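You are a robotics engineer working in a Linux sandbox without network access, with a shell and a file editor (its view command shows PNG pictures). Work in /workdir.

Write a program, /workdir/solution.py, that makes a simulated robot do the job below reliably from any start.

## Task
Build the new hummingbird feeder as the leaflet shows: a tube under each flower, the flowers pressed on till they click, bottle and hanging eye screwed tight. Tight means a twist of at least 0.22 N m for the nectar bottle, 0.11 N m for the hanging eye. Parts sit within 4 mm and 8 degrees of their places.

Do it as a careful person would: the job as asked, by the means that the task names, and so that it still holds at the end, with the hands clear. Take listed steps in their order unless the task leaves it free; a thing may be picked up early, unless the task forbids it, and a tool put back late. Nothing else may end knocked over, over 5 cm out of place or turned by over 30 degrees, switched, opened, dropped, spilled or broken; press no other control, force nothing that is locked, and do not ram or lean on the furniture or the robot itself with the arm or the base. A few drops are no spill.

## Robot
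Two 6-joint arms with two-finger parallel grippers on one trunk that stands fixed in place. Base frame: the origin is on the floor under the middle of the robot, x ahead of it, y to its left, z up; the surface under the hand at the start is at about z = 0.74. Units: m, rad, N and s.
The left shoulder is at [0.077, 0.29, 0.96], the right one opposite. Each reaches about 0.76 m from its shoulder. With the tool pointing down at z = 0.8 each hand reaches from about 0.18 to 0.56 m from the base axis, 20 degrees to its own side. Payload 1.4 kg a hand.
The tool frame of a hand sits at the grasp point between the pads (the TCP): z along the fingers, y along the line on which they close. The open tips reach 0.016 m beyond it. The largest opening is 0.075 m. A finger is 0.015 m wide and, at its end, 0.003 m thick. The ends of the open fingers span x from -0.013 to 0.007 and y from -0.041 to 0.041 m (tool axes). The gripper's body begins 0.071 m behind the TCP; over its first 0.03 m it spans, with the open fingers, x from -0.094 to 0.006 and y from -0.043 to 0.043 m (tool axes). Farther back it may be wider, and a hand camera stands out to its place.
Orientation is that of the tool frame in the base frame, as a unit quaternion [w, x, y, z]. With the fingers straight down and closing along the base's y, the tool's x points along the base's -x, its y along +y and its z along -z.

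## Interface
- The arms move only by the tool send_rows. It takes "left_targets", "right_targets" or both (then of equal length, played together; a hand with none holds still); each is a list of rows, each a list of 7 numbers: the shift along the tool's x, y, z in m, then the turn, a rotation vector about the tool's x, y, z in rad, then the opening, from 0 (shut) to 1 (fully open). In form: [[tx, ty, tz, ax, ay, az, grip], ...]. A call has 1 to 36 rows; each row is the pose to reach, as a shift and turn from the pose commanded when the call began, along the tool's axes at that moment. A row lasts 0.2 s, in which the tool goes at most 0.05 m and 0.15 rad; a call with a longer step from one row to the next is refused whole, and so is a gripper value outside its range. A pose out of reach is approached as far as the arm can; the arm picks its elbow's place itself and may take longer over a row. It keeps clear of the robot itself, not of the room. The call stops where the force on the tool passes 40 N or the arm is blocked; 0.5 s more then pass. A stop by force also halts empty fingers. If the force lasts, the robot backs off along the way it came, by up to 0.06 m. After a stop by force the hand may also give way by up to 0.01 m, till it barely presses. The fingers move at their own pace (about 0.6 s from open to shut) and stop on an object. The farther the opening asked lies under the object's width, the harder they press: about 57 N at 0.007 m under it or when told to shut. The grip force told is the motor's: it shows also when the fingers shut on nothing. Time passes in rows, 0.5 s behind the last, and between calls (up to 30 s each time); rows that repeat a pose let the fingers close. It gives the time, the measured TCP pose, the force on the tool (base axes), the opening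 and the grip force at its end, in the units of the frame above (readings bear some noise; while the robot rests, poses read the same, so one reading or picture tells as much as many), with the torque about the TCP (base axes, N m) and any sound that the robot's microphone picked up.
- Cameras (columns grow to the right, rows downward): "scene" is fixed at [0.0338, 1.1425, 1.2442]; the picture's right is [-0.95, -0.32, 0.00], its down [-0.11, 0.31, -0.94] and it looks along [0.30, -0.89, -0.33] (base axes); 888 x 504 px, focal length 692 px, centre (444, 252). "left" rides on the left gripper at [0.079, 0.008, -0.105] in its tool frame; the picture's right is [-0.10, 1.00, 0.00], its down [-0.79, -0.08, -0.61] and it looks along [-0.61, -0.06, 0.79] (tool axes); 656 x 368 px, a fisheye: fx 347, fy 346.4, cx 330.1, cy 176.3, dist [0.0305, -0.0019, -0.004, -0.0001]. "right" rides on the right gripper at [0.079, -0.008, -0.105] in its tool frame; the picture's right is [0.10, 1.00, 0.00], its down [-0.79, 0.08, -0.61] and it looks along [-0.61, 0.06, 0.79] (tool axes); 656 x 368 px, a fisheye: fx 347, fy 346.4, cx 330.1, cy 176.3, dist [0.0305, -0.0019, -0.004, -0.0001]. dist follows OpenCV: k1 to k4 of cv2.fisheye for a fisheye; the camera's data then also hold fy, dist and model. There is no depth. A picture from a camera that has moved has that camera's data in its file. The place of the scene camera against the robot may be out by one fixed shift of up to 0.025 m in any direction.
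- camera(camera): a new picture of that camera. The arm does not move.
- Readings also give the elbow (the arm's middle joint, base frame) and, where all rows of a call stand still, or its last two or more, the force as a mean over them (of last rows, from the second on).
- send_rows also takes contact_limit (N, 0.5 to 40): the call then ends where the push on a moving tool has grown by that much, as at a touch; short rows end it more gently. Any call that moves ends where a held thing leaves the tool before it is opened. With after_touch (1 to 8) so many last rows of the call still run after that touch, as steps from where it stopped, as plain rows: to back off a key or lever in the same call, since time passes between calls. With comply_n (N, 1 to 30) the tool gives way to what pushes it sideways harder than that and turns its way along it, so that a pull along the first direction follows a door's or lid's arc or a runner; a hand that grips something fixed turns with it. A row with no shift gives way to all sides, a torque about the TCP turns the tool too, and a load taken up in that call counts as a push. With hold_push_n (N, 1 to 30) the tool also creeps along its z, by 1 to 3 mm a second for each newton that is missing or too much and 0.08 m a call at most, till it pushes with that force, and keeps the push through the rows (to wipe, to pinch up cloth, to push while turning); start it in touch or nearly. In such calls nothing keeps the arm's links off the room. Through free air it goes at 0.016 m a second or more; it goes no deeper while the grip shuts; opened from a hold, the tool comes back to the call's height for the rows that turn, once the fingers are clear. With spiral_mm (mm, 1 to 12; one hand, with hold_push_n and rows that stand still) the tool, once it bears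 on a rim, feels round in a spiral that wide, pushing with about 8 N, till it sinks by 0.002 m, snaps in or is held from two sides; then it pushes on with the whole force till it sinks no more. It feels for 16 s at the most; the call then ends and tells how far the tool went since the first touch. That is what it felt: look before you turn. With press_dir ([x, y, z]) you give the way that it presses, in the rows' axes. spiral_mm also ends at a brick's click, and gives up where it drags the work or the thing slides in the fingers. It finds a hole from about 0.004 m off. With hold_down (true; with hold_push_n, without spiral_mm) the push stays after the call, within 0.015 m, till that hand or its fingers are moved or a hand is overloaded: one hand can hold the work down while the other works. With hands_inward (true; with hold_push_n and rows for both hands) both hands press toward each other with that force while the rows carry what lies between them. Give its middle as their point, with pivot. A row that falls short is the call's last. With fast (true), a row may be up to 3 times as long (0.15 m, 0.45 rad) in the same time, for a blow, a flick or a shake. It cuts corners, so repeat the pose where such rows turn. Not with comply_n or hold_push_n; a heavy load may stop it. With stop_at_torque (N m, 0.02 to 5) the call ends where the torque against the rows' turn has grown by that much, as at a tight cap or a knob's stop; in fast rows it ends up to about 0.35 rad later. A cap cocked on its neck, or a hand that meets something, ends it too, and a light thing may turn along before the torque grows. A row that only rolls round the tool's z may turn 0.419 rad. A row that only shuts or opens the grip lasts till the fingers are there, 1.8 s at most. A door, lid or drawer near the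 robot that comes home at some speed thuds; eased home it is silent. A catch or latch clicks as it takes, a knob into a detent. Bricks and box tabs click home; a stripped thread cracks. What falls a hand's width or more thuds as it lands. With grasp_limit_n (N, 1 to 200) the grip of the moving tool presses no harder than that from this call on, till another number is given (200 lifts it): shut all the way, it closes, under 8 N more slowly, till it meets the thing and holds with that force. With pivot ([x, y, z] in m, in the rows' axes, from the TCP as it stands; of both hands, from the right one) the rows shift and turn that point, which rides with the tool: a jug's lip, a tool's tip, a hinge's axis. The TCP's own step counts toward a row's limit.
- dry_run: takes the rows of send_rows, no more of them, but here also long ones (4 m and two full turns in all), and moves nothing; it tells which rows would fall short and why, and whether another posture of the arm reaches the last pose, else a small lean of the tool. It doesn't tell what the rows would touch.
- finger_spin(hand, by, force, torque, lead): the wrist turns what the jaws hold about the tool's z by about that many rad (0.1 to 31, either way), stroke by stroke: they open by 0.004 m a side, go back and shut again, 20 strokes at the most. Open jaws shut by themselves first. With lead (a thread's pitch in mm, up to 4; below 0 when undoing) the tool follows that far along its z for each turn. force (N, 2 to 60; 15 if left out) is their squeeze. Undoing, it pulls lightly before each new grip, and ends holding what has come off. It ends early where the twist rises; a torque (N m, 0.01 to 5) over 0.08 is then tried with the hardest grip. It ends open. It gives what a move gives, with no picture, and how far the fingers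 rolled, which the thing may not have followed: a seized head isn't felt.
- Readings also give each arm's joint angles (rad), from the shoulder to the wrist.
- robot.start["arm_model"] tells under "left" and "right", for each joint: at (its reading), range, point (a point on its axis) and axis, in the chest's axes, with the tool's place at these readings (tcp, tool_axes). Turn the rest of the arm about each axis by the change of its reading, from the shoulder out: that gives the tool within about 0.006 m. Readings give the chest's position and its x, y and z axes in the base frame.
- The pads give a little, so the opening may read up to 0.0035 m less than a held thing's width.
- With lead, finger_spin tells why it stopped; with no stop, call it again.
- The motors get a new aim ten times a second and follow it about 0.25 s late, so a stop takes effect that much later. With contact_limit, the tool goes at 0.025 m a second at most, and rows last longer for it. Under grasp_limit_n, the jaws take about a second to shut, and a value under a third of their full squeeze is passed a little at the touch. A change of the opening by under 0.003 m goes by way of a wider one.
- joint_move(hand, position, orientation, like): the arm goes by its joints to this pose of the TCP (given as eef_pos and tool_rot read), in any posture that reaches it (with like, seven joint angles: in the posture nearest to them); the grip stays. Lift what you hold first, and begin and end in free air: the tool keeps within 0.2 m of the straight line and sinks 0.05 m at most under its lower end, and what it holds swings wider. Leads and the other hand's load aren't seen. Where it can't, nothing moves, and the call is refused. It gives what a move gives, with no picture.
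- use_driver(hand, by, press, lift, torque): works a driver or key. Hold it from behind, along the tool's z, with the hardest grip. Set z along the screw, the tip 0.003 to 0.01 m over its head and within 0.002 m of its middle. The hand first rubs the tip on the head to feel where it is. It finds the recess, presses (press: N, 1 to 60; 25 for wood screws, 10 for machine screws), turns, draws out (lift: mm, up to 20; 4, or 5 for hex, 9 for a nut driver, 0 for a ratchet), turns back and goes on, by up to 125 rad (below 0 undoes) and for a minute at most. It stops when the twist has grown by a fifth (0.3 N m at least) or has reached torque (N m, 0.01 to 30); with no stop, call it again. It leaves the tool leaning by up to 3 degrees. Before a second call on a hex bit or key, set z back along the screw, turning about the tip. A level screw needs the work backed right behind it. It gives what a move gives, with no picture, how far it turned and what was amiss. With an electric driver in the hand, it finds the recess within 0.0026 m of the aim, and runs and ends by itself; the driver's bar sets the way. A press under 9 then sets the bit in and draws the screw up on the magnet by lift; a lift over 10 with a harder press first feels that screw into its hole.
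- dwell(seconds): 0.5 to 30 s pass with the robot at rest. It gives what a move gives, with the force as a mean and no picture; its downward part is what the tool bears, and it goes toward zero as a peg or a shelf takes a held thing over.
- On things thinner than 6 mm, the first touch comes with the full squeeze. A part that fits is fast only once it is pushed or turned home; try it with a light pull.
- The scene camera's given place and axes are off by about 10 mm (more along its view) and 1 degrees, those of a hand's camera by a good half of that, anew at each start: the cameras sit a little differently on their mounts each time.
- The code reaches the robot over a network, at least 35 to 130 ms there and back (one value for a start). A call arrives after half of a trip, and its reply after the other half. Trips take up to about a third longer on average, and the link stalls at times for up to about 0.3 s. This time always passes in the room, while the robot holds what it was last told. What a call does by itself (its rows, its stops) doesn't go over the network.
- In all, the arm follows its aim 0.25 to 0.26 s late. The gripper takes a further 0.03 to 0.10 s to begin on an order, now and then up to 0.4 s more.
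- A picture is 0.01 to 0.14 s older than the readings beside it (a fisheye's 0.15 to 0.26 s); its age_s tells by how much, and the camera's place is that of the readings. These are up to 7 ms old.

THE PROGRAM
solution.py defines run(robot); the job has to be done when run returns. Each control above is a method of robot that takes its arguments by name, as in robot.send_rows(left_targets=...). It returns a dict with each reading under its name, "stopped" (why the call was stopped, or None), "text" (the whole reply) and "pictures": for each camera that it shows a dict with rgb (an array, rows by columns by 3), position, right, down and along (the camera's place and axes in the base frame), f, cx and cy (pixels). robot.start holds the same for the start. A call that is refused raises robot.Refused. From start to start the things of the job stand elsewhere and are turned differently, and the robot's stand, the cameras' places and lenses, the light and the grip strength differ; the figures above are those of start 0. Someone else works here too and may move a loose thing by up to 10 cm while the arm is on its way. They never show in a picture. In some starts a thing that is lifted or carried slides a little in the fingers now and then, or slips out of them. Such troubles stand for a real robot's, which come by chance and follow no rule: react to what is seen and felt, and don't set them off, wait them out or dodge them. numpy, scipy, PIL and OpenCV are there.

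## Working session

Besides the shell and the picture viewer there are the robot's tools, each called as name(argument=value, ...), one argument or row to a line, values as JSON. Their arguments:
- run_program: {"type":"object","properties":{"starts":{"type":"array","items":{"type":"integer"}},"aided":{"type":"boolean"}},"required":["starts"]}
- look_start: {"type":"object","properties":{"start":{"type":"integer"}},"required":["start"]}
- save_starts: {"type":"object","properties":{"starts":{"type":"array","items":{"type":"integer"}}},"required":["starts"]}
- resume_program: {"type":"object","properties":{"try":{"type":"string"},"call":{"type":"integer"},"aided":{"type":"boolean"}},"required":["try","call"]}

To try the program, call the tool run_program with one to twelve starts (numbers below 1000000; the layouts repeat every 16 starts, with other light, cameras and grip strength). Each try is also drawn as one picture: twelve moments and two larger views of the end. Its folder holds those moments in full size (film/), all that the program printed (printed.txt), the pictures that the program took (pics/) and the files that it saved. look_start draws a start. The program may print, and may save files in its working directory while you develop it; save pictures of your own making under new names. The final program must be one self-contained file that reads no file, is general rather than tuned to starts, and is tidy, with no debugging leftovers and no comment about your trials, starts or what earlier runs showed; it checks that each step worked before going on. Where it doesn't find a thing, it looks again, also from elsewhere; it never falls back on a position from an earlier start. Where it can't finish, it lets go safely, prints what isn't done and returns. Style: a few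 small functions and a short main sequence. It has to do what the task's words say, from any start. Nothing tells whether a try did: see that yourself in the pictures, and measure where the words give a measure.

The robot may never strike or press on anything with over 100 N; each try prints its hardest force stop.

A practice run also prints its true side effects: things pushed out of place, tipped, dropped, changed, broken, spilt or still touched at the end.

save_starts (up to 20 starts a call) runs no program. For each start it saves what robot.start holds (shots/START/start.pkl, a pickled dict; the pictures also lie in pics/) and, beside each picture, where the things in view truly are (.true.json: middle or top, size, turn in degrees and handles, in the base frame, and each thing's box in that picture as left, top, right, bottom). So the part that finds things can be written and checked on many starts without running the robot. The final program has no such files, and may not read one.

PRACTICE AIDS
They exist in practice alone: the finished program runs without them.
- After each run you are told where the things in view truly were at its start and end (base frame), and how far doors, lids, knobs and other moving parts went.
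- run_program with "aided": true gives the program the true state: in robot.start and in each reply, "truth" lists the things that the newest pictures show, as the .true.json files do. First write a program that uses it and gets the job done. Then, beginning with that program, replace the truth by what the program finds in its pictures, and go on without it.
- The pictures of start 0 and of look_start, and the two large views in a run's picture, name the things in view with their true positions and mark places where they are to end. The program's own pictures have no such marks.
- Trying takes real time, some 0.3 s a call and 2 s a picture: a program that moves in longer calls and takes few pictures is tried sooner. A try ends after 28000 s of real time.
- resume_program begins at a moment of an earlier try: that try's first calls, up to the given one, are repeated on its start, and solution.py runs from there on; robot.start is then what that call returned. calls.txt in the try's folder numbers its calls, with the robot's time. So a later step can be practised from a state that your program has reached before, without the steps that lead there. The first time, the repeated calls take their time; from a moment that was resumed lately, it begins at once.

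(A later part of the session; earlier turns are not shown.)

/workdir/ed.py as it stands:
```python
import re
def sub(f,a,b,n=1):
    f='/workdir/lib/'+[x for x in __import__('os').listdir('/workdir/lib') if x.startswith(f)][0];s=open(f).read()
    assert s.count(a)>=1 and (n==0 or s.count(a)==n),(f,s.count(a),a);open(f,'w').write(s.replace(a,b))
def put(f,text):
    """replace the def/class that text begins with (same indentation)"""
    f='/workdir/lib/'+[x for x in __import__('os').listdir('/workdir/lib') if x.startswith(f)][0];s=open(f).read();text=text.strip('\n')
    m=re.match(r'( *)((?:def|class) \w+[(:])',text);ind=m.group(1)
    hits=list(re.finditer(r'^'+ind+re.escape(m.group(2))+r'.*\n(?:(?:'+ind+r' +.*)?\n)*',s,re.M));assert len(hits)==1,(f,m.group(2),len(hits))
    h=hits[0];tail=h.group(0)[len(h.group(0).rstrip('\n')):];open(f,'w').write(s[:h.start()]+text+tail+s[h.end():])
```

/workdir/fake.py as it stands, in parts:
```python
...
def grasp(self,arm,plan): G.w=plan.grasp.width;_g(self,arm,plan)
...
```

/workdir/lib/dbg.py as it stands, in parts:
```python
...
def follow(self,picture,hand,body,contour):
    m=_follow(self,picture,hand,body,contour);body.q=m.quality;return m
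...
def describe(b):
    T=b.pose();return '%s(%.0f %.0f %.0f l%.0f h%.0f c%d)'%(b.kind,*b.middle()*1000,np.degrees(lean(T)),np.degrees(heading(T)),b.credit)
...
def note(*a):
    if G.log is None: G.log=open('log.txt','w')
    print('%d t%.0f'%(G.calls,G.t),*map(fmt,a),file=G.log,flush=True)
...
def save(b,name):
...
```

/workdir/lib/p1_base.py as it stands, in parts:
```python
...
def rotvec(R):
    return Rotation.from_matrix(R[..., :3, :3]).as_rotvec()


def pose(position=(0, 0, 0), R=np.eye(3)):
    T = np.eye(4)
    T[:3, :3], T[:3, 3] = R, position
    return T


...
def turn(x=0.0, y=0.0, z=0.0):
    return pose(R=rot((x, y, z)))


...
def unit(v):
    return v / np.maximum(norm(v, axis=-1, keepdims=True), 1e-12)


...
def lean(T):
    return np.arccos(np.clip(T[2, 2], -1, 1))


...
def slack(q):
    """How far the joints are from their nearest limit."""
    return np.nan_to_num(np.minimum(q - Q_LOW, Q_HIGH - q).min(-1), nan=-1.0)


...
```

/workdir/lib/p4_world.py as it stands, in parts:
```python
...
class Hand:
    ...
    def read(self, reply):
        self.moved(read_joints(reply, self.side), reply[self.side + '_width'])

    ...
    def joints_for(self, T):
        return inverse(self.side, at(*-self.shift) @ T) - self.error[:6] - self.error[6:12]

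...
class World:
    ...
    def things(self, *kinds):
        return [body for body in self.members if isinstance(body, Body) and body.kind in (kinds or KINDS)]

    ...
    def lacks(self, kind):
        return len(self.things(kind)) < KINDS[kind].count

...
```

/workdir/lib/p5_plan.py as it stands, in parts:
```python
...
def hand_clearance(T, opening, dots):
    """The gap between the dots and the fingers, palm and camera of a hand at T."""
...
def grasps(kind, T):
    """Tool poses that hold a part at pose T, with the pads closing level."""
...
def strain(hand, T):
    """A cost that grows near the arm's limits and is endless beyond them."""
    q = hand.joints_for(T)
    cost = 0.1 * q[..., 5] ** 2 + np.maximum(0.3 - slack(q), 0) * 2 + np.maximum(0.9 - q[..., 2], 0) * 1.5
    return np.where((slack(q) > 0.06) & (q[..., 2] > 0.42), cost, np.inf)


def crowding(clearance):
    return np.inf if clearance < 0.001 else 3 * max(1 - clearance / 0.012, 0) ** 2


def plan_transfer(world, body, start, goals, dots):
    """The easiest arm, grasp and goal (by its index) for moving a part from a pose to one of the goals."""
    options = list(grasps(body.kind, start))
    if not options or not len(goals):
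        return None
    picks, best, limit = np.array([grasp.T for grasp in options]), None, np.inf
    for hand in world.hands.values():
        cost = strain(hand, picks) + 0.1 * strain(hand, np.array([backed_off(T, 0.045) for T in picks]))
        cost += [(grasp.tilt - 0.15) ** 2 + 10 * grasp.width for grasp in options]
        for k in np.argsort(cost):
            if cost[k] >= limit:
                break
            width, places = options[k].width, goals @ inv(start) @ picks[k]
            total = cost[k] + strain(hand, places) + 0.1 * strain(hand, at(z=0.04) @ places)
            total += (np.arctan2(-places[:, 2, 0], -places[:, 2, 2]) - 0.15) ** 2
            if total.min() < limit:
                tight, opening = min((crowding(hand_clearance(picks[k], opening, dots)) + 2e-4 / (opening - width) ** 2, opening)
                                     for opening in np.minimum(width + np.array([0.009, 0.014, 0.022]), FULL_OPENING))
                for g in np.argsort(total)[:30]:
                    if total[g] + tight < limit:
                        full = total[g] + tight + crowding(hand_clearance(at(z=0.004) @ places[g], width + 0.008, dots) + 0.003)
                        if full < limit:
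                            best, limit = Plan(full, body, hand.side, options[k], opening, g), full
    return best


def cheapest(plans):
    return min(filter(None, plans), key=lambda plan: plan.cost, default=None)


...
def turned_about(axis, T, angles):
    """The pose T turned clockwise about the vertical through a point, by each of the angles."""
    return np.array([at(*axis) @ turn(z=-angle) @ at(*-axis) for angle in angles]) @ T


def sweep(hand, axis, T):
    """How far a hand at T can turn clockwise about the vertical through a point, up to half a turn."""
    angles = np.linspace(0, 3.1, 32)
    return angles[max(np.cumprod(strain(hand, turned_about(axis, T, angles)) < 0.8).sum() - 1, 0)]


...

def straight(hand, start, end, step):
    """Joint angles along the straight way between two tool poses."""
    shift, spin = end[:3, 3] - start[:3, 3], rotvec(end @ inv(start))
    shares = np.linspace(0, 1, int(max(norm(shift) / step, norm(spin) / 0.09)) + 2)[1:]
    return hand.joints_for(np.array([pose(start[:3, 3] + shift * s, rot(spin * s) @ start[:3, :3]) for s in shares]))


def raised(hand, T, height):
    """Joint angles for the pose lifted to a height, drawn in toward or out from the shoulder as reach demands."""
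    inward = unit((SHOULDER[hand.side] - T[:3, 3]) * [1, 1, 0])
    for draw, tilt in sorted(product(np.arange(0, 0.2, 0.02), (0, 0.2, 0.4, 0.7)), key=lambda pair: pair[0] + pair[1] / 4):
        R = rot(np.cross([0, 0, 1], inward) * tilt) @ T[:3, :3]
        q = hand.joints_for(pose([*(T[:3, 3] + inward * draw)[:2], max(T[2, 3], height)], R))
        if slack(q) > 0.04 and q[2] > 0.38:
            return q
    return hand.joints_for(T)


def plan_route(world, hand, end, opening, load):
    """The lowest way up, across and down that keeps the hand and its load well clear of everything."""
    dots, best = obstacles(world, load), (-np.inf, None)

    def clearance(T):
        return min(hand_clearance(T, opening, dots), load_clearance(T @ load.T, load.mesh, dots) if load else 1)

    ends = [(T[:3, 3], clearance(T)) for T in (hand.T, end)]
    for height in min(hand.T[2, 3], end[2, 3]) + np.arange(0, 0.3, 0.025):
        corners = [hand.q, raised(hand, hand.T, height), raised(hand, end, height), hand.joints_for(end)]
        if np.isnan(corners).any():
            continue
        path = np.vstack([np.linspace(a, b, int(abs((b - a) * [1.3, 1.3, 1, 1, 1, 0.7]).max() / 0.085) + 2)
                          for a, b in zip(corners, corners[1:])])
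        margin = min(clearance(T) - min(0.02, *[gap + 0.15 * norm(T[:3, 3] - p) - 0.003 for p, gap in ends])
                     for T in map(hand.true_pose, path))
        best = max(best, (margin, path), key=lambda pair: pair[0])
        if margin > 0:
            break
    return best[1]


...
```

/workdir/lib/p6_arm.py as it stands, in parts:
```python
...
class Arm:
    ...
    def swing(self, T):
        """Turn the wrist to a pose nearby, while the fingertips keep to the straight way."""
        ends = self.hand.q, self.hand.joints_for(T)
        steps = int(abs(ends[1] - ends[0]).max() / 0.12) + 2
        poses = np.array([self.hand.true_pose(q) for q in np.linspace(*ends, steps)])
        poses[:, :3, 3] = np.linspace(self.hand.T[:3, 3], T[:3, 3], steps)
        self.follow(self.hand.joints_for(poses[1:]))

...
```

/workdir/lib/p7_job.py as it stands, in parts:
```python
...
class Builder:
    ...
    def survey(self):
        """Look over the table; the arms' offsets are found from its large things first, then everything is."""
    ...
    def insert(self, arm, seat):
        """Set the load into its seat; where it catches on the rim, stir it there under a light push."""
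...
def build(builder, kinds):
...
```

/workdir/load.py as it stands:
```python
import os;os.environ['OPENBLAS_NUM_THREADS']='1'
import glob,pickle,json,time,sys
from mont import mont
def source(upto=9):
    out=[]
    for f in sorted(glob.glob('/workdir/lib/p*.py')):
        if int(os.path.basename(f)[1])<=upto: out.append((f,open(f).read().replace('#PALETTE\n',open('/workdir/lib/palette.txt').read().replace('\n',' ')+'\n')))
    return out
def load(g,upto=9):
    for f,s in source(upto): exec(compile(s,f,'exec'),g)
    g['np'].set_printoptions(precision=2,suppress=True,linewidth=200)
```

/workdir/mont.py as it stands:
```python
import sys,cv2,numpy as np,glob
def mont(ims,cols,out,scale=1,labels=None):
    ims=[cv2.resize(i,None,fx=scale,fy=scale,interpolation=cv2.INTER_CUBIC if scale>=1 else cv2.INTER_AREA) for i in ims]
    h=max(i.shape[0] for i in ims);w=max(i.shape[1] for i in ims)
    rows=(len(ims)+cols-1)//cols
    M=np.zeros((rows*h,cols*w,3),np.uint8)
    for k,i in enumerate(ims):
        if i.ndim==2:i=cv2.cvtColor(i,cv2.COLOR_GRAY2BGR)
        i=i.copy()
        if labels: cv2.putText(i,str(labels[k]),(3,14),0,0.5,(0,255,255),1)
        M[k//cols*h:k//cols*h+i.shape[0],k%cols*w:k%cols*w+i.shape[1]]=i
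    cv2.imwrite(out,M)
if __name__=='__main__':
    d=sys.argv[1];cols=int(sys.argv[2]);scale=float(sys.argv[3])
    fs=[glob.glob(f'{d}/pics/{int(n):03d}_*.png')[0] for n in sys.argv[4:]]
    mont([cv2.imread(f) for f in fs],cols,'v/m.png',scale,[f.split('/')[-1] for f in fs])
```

```bash
cd /workdir && python3 - <<'E'
from ed import *
put('p5','''
def plan_transfer(world, body, start, goals, dots):
    """The easiest arm, grasp and goal (by its index) for moving a part from a pose to one of the goals."""
    best = Plan(np.inf, *[None] * 5)
    for hand in world.hands.values():
        options = reachable_grasps(hand, body.kind, start)
        if not options:
            continue
        picks = np.array([grasp.T for grasp in options])
        places = goals @ inv(start) @ picks[:, None]
        costs = (awkwardness(hand, picks) + [10 * grasp.width for grasp in options])[:, None] + awkwardness(hand, places)
        for k in np.argsort(costs.min(1)):
            if costs[k].min() >= best.cost:
                break
            width = options[k].width
            tight, opening = min((crowding(hand_clearance(picks[k], width + spare, dots)) + risk, width + spare)
                                 for spare, risk in ((0.009, 2), (0.013, 0.6), (0.019, 0)))
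            for g in np.argsort(costs[k])[:30]:
                if costs[k, g] + tight < best.cost - 0.05:
                    cost = costs[k, g] + tight + crowding(2 * hand_clearance(at(z=0.005) @ places[k, g], width + 0.01, dots))
                    best = cheapest([best, Plan(cost, body, hand.side, options[k], opening, g)])
    return best if best.body else None
''')
sub('p5','''def crowding(''','''def awkwardness(hand, T):
    """The strain of working at a pose, which also grows with the tool's tilt."""
    return strain(hand, T) + 0.2 * strain(hand, at(z=0.02) @ T) + (np.arctan2(-T[..., 2, 0], -T[..., 2, 2]) - 0.15) ** 2


def reachable_grasps(hand, kind, T):
    options = list(grasps(kind, T))
    costs = awkwardness(hand, np.reshape([grasp.T for grasp in options], (-1, 4, 4)))
    return [grasp for grasp, cost in zip(options, costs) if cost < np.inf]


def crowding(''')
put('p5','''
def straight(hand, start, end, step):
    """Joint angles along the straight way between two tool poses."""
    shift, spin = end[:3, 3] - start[:3, 3], rotvec(end @ inv(start))
    shares = np.linspace(0, 1, int(max(norm(shift) / step, norm(spin) / 0.09)) + 2)[1:]
    return np.array([stretched(hand, pose(start[:3, 3] + shift * s, rot(spin * s) @ start[:3, :3])) for s in shares])
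''')
sub('p5','''def straight(''','''def stretched(hand, T, most=0.5):
    """Joint angles for a pose, with the tool leant outward about its tip by as much as reach demands."""
    axis = np.cross([0, 0, 1], unit((SHOULDER[hand.side] - T[:3, 3]) * [1, 1, 0]))
    for tilt in np.arange(0, most, 0.04):
        q = hand.joints_for(pose(T[:3, 3], rot(axis * tilt) @ T[:3, :3]))
        if slack(q) > 0.025 and q[2] > 0.36:
            return q
    return np.full(6, np.nan)


def straight(''')
put('p5','''
def raised(hand, T, height):
    """Joint angles for the pose lifted to a height, and drawn in toward the shoulder if reach demands."""
    inward = unit((SHOULDER[hand.side] - T[:3, 3]) * [1, 1, 0])
    for draw in np.arange(0, 0.25, 0.01):
        q = stretched(hand, at(*inward[:2] * draw, max(height - T[2, 3], 0)) @ T, 0.05 + 5 * draw)
        if slack(q) > 0:
            break
    return q
''')
sub('p5',"raised(hand, end, height), hand.joints_for(end)]","raised(hand, end, height), stretched(hand, end)]")
sub('p5',"np.cumprod(strain(hand, turned_about(axis, T, angles)) < 0.8)","np.cumprod(strain(hand, turned_about(axis, T, angles)) < 0.7)")
E
python3 - <<'E'
import os;os.chdir('/workdir')
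from load import *
load(globals(),1)
T=turn(y=-0.3)@DOWN;print(np.arctan2(-T[2,0],-T[2,2]),T[:3,2])
E
python3 fake.py '010*/*survey.pkl' | cut -c1-150; python3 fake.py '016*/*stroke6.pkl' moat eye
```

```text
0.3000000000000001 [ 0.3   0.   -0.96]
20 t0 PICK cover(503 116 751 l0 h56 c2) left tilt 21 w38 o57 cost 0.6
35 t1 PICK tube(248 -74 756 l0 h0 c2) right tilt 0 w14 o33 cost 0.5
50 t8 PICK tube(376 67 756 l0 h0 c2) right tilt 0 w14 o33 cost 0.7
64 t13 PICK tube(453 290 756 l0 h0 c2) left tilt 0 w14 o33 cost 0.9
79 t15 PICK tube(369 176 756 l0 h3 c2) left tilt 28 w14 o33 cost 1.3
93 t16 PICK tube(271 184 756 l0 h-2 c2) right tilt 0 w14 o33 cost 1.4
108 t17 PICK flower(443 -347 749 l0 h19 c2) right tilt 7 w30 o49 cost 0.6
122 t18 PICK flower(431 -534 749 l0 h21 c2) right tilt 7 w30 o49 cost 0.7
136 t19 PICK flower(380 -377 749 l0 h-20 c2) right tilt 0 w30 o49 cost 0.7
150 t20 PICK flower(236 -501 749 l0 h-6 c2) right tilt 0 w30 o49 cost 0.7
164 t21 PICK flower(561 -48 749 l0 h-3 c2) right tilt 28 w30 o49 cost 1.2
178 t21 PICK perch(300 -295 765 l0 h93 c2) right tilt 7 w8 o27 cost 0.1
192 t21 PICK perch(303 -341 765 l0 h93 c2) right tilt 7 w8 o27 cost 0.1
206 t21 PICK perch(306 -386 765 l0 h93 c2) right tilt 7 w8 o27 cost 0.1
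220 t21 PICK perch(308 -432 765 l0 h93 c2) right tilt 7 w8 o27 cost 0.2
234 t21 PICK perch(310 -478 765 l0 h93 c2) right tilt 7 w8 o27 cost 0.3
248 t21 PICK ring(335 351 743 l0 h0 c2) left tilt 21 w36 o55 cost 1.0
263 t22 PICK bottle(576 -388 808 l0 h-3 c2) right tilt 21 w56 o75 cost 0.7
328 t23 PICK moat(705 155 753 l0 h2 c2) left tilt 49 w52 o70 cost 1.6
343 t23 PICK eye(515 -462 760 l0 h58 c2) right tilt 14 w5 o24 cost 0.9
457 t23 END missing {}
450 t0 PICK moat(705 152 753 l0 h2 c2) left tilt 49 w52 o70 cost 1.5
465 t1 PICK eye(514 -462 760 l0 h57 c2) right tilt 14 w5 o24 cost 1.0
498 t1 limit swing finish
522 t1 limit swing finish
538 t1 limit swing finish
555 t1 END missing {'tube': 3, 'flower': 4, 'perch': 4}
```

```bash
cd /workdir && python3 - <<'E'
from ed import *
sub('p6',"self.follow(self.hand.joints_for(poses[1:]))","self.follow([stretched(self.hand, T) for T in poses[1:]])")
E
python3 -m cProfile -s tottime fake.py '010*/*survey.pkl' cover tube | head -24 | cut -c1-130
```

```text
20 t0 PICK cover(503 116 751 l0 h56 c2) left tilt 21 w38 o57 cost 0.6
35 t1 PICK tube(248 -74 756 l0 h0 c2) right tilt 0 w14 o33 cost 0.5
50 t6 PICK tube(376 67 756 l0 h0 c2) right tilt 0 w14 o33 cost 0.7
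64 t11 PICK tube(453 290 756 l0 h0 c2) left tilt 0 w14 o33 cost 0.9
79 t13 PICK tube(369 176 756 l0 h3 c2) left tilt 28 w14 o33 cost 1.3
93 t14 PICK tube(271 184 756 l0 h-2 c2) right tilt 0 w14 o33 cost 1.4
109 t15 END missing {'flower': 5, 'perch': 5, 'ring': 1, 'bottle': 1, 'moat': 1, 'eye': 1}
         3968669 function calls (3872508 primitive calls) in 14.580 seconds

   Ordered by: internal time

   ncalls  tottime  percall  cumtime  percall filename:lineno(function)
    28428    3.988    0.000   12.030    0.000 p5_plan.py:53(hand_clearance)
    72170    3.181    0.000    3.308    0.000 p1_base.py:43(apply)
   190229    2.104    0.000    2.104    0.000 {method 'reduce' of 'numpy.ufunc' objects}
    28428    1.799    0.000    1.799    0.000 {built-in method numpy._core._multiarray_umath.interp}
      452    0.244    0.001    0.272    0.001 p1_base.py:105(inverse)
    30388    0.234    0.000    0.235    0.000 _methods.py:98(_clip)
     2185    0.170    0.000    0.170    0.000 {method 'argsort' of 'numpy.ndarray' objects}
    33892    0.162    0.000    0.162    0.000 {Rodrigues}
    30478    0.150    0.000    0.150    0.000 {built-in method builtins.abs}
       16    0.145    0.009   13.149    0.822 p5_plan.py:109(plan_transfer)
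    29017    0.143    0.000    0.313    0.000 _linalg.py:557(inv)
    13088    0.131    0.000    0.559    0.000 p5_plan.py:71(grasps)
```

resume_program(
  try="016_start21",
  call=450,
  aided=true,
)

```text
start 21: the program ran to its end; ended at 925 s after 163 calls; force stops 0; side effects: none; picture: runs/017_start21/film.png
truly, at the start (base frame, m): feeder basin middle [0.39, -0.134, 0.773], turned 2.0 degrees; feeder cover middle [0.507, 0.114, 0.751], turned -106.0 degrees; feed tube middle [0.377, 0.067, 0.756], turned 147.0 degrees; feeder perch middle [0.301, -0.296, 0.765], turned -87.0 degrees; feed tube middle [0.453, 0.289, 0.756], turned 145.0 degrees; feeder perch middle [0.303, -0.342, 0.765], turned -87.0 degrees; feed tube middle [0.248, -0.075, 0.756], turned -11.0 degrees; feeder perch middle [0.306, -0.388, 0.765], turned -87.0 degrees; feed tube middle [0.369, 0.175, 0.756], turned -111.0 degrees; feeder perch middle [0.309, -0.434, 0.765], turned -87.0 degrees; feed tube middle [0.272, 0.184, 0.756], turned 70.0 degrees; feeder perch middle [0.311, -0.48, 0.765], turned -87.0 degrees; seal ring middle [0.335, 0.35, 0.743], turned -24.0 degrees; ant moat middle [0.705, 0.155, 0.753], turned 146.0 degrees; feeder flower middle [0.381, -0.378, 0.75], turned -74.0 degrees; feeder flower middle [0.561, -0.048, 0.75], turned -130.0 degrees
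truly, at the end (base frame, m): feeder basin middle [0.389, -0.127, 0.773], turned -2.0 degrees; feeder cover middle [0.392, -0.138, 0.779], turned -146.0 degrees; feeder perch middle [0.301, -0.296, 0.765], turned -87.0 degrees; feed tube middle [0.453, 0.289, 0.756], turned 145.0 degrees; feeder perch middle [0.304, -0.342, 0.765], turned -87.0 degrees; feed tube middle [0.248, -0.075, 0.756], turned -11.0 degrees; feeder perch middle [0.447, -0.222, 0.767], turned -56.0 degrees; feed tube middle [0.342, -0.119, 0.767], turned -154.0 degrees; feeder perch middle [0.309, -0.434, 0.765], turned -87.0 degrees; feed tube middle [0.272, 0.184, 0.756], turned 70.0 degrees; feeder perch middle [0.311, -0.48, 0.765], turned -87.0 degrees; seal ring middle [0.388, -0.134, 0.793], turned -98.0 degrees; ant moat middle [0.388, -0.134, 0.909], turned 101.0 degrees; feeder flower middle [0.381, -0.378, 0.75], turned -74.0 degrees; feeder flower middle [0.561, -0.048, 0.75], turned -130.0 degrees; feeder flower middle [0.237, -0.503, 0.75], turned -60.0 degrees
```

```bash
cd /workdir; cat runs/017*/log.txt | sed 's/\.0\b//g; s/ t[0-9]*//' | head -90
```

```text
450 PICK moat(705 152 753 l0 h2 c2) left tilt 49 w52 o70 cost 1.5
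467   held w 49.4 [22 0.2 24.5] q0.66
489   down 28.5 [1.1 -1.2 30.3]
490   down 0 [0.5 -1.5 -0.8]
491   seen [1.2 -1.4 -0.2] 10.1 True
495   after [0.5 -0.7 0.1] 8.3 q0.60
495 PICK eye(513 -462 760 l0 h58 c2) right tilt 14 w5 o24 cost 1
508   held w 5.2 [6.5 0.5 35] q0.82
516   down 0 [0.7 0.1 -0.3]
517   down 0 [0.9 0.1 -0.6]
518   seen [0.2 0.4 -0.1] 6.1 True
519   stroke 30 [-0.8 0.1 -0.6]
523   after [-0.4 0.6 -0.6] 8.8 q0.74
532   stroke 60 [0.2 -2.5 -1.6]
536   after [0.6 -1.2 -2] 6.4 q0.70
546   stroke 20 [0.4 -2.4 -1.2]
550   after [0.6 -0.9 -2.1] 1.9 q0.69
559   stroke 70 [0.4 -2.3 -1.5]
563   after [0.6 -1.6 -2.9] 15.7 q0.64
573   stroke 20 [-0.9 0.1 -1.9]
577   after [-0.6 0.9 -1.3] 8.8 q0.79
585   stroke 70 [-0.6 -1.4 -2.9]
589   after [-0.5 0.4 -2.1] 9.8 q0.81
598   reply send_rows stopped in row 20 (right hand): the torque grew by the amount asked; the commanded pose is now the measured one {'stopped in row 20 (right hand)': 'the torque grew by the amount asked; the commanded pose is now the measured one'}
599   stroke -100 [0.8 1 -2.3]
600   tighten 230 224.9 [1.3 -0.6 -3]
601   tighten 250 195.7 [1.4 -0.7 -3.1]
602   tighten 270 167.8 [1.4 -0.7 -3.1]
603   tighten 280 142.2 [1.3 -0.6 -3.1]
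604   tighten 260 115.6 [1.3 -0.6 -3]
605   tighten 290 90.6 [1.3 -0.7 -3]
606   tighten 290 68.1 [1.3 -0.7 -3]
607   tighten 310 45.6 [1.4 -0.7 -3]
608   tighten 340 26 [1.3 -0.8 -3.1]
612   after [-0.4 0.2 -2.7] 7.8 q0.79
613 END missing {'tube': 3, 'flower': 4, 'perch': 4}
613 cpu 7
```

```bash
cd /workdir && python3 view.py 017 4 1.2 170 0 490 330 -- 461 467 488 495 503 515 523 612; python3 -c "
import cv2,glob
f=sorted(glob.glob('runs/017*/film/*'));print(f[-3:]);a=cv2.imread('v/m.png');b=cv2.imread(f[-1]);print(b.shape)"
```

```text
['runs/017_start21/film/09_840s.png', 'runs/017_start21/film/10_885s.png', 'runs/017_start21/film/11_925s.png']
(400, 640, 3)
```

View /workdir/v/m.png

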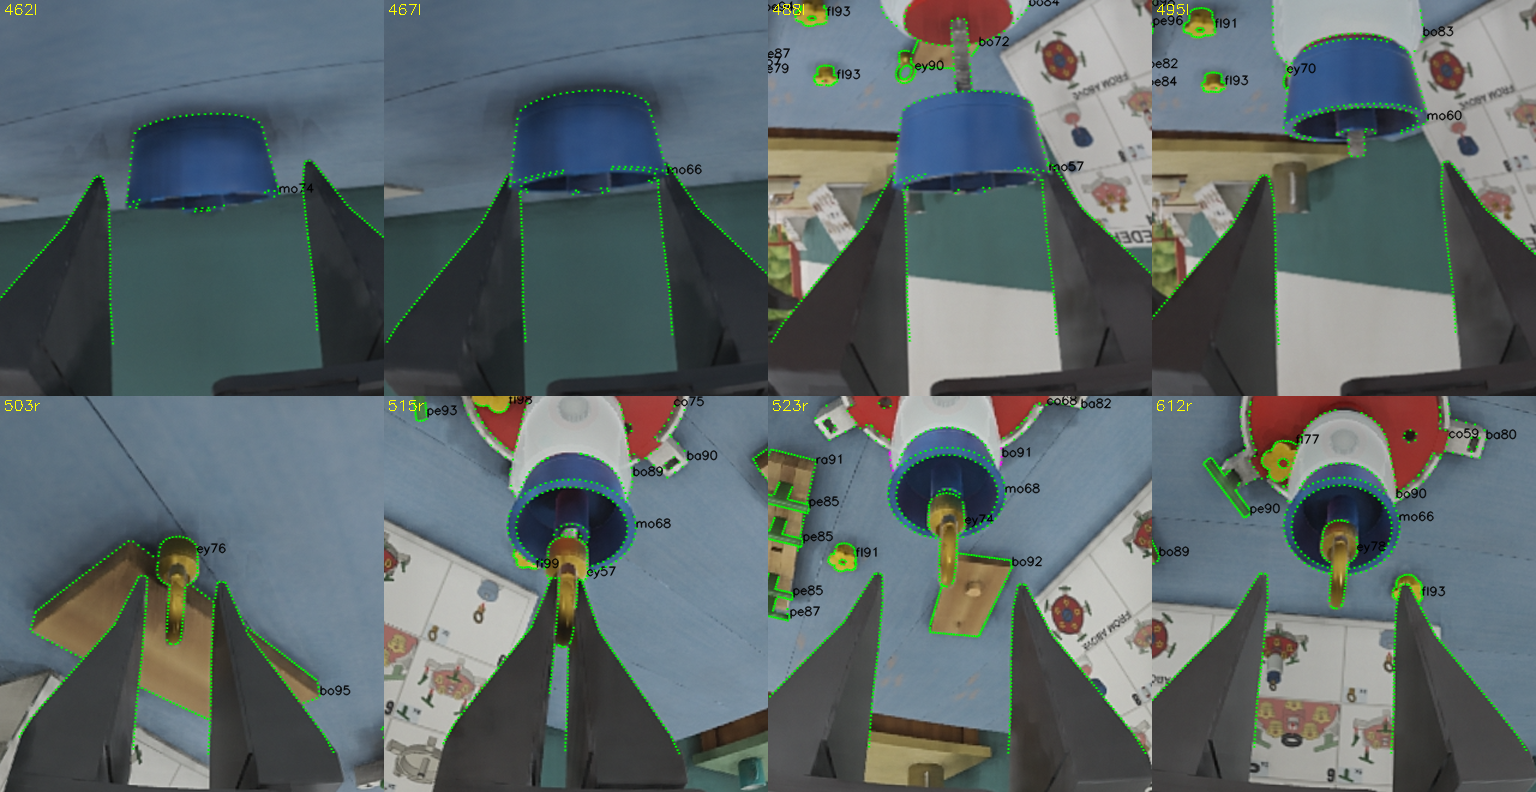

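```bash
cd /workdir && python3 - <<'E'
from ed import *
sub('p5','''        for k in np.argsort(costs.min(1)):
            if costs[k].min() >= best.cost:''','''        for tried, k in enumerate(np.argsort(costs.min(1))):
            if costs[k].min() + 0.02 * tried >= best.cost:''')
E
cat > solution.py <<'E'
import sys;sys.path.insert(0,'/workdir')
from load import *
load(globals());exec(open('/workdir/lib/dbg.py').read())
@guarded
def run(robot):
    b=Builder(robot);b.survey();note('SURVEY',{k:len(b.world.things(k)) for k in KINDS if b.world.lacks(k)},*[describe(x) for x in b.world.things() if x.credit<2 or lean(x.pose())>.2 or x.kind=='basin']);save(b,'survey')
    build(b,PLACES);save(b,'end')
E
cp solution.py dev_full.py; python3 fake.py '010*/*survey.pkl' | tail -2; free -m | head -2; df -h . | tail -1
```

```text
343 t15 PICK eye(515 -462 760 l0 h58 c2) right tilt 14 w5 o24 cost 0.9
457 t16 END missing {}
               total        used        free      shared  buff/cache   available
Mem:            3984         333        3587          13         284        3651
/dev/vda        252G  2.4G   79G   3% /
```

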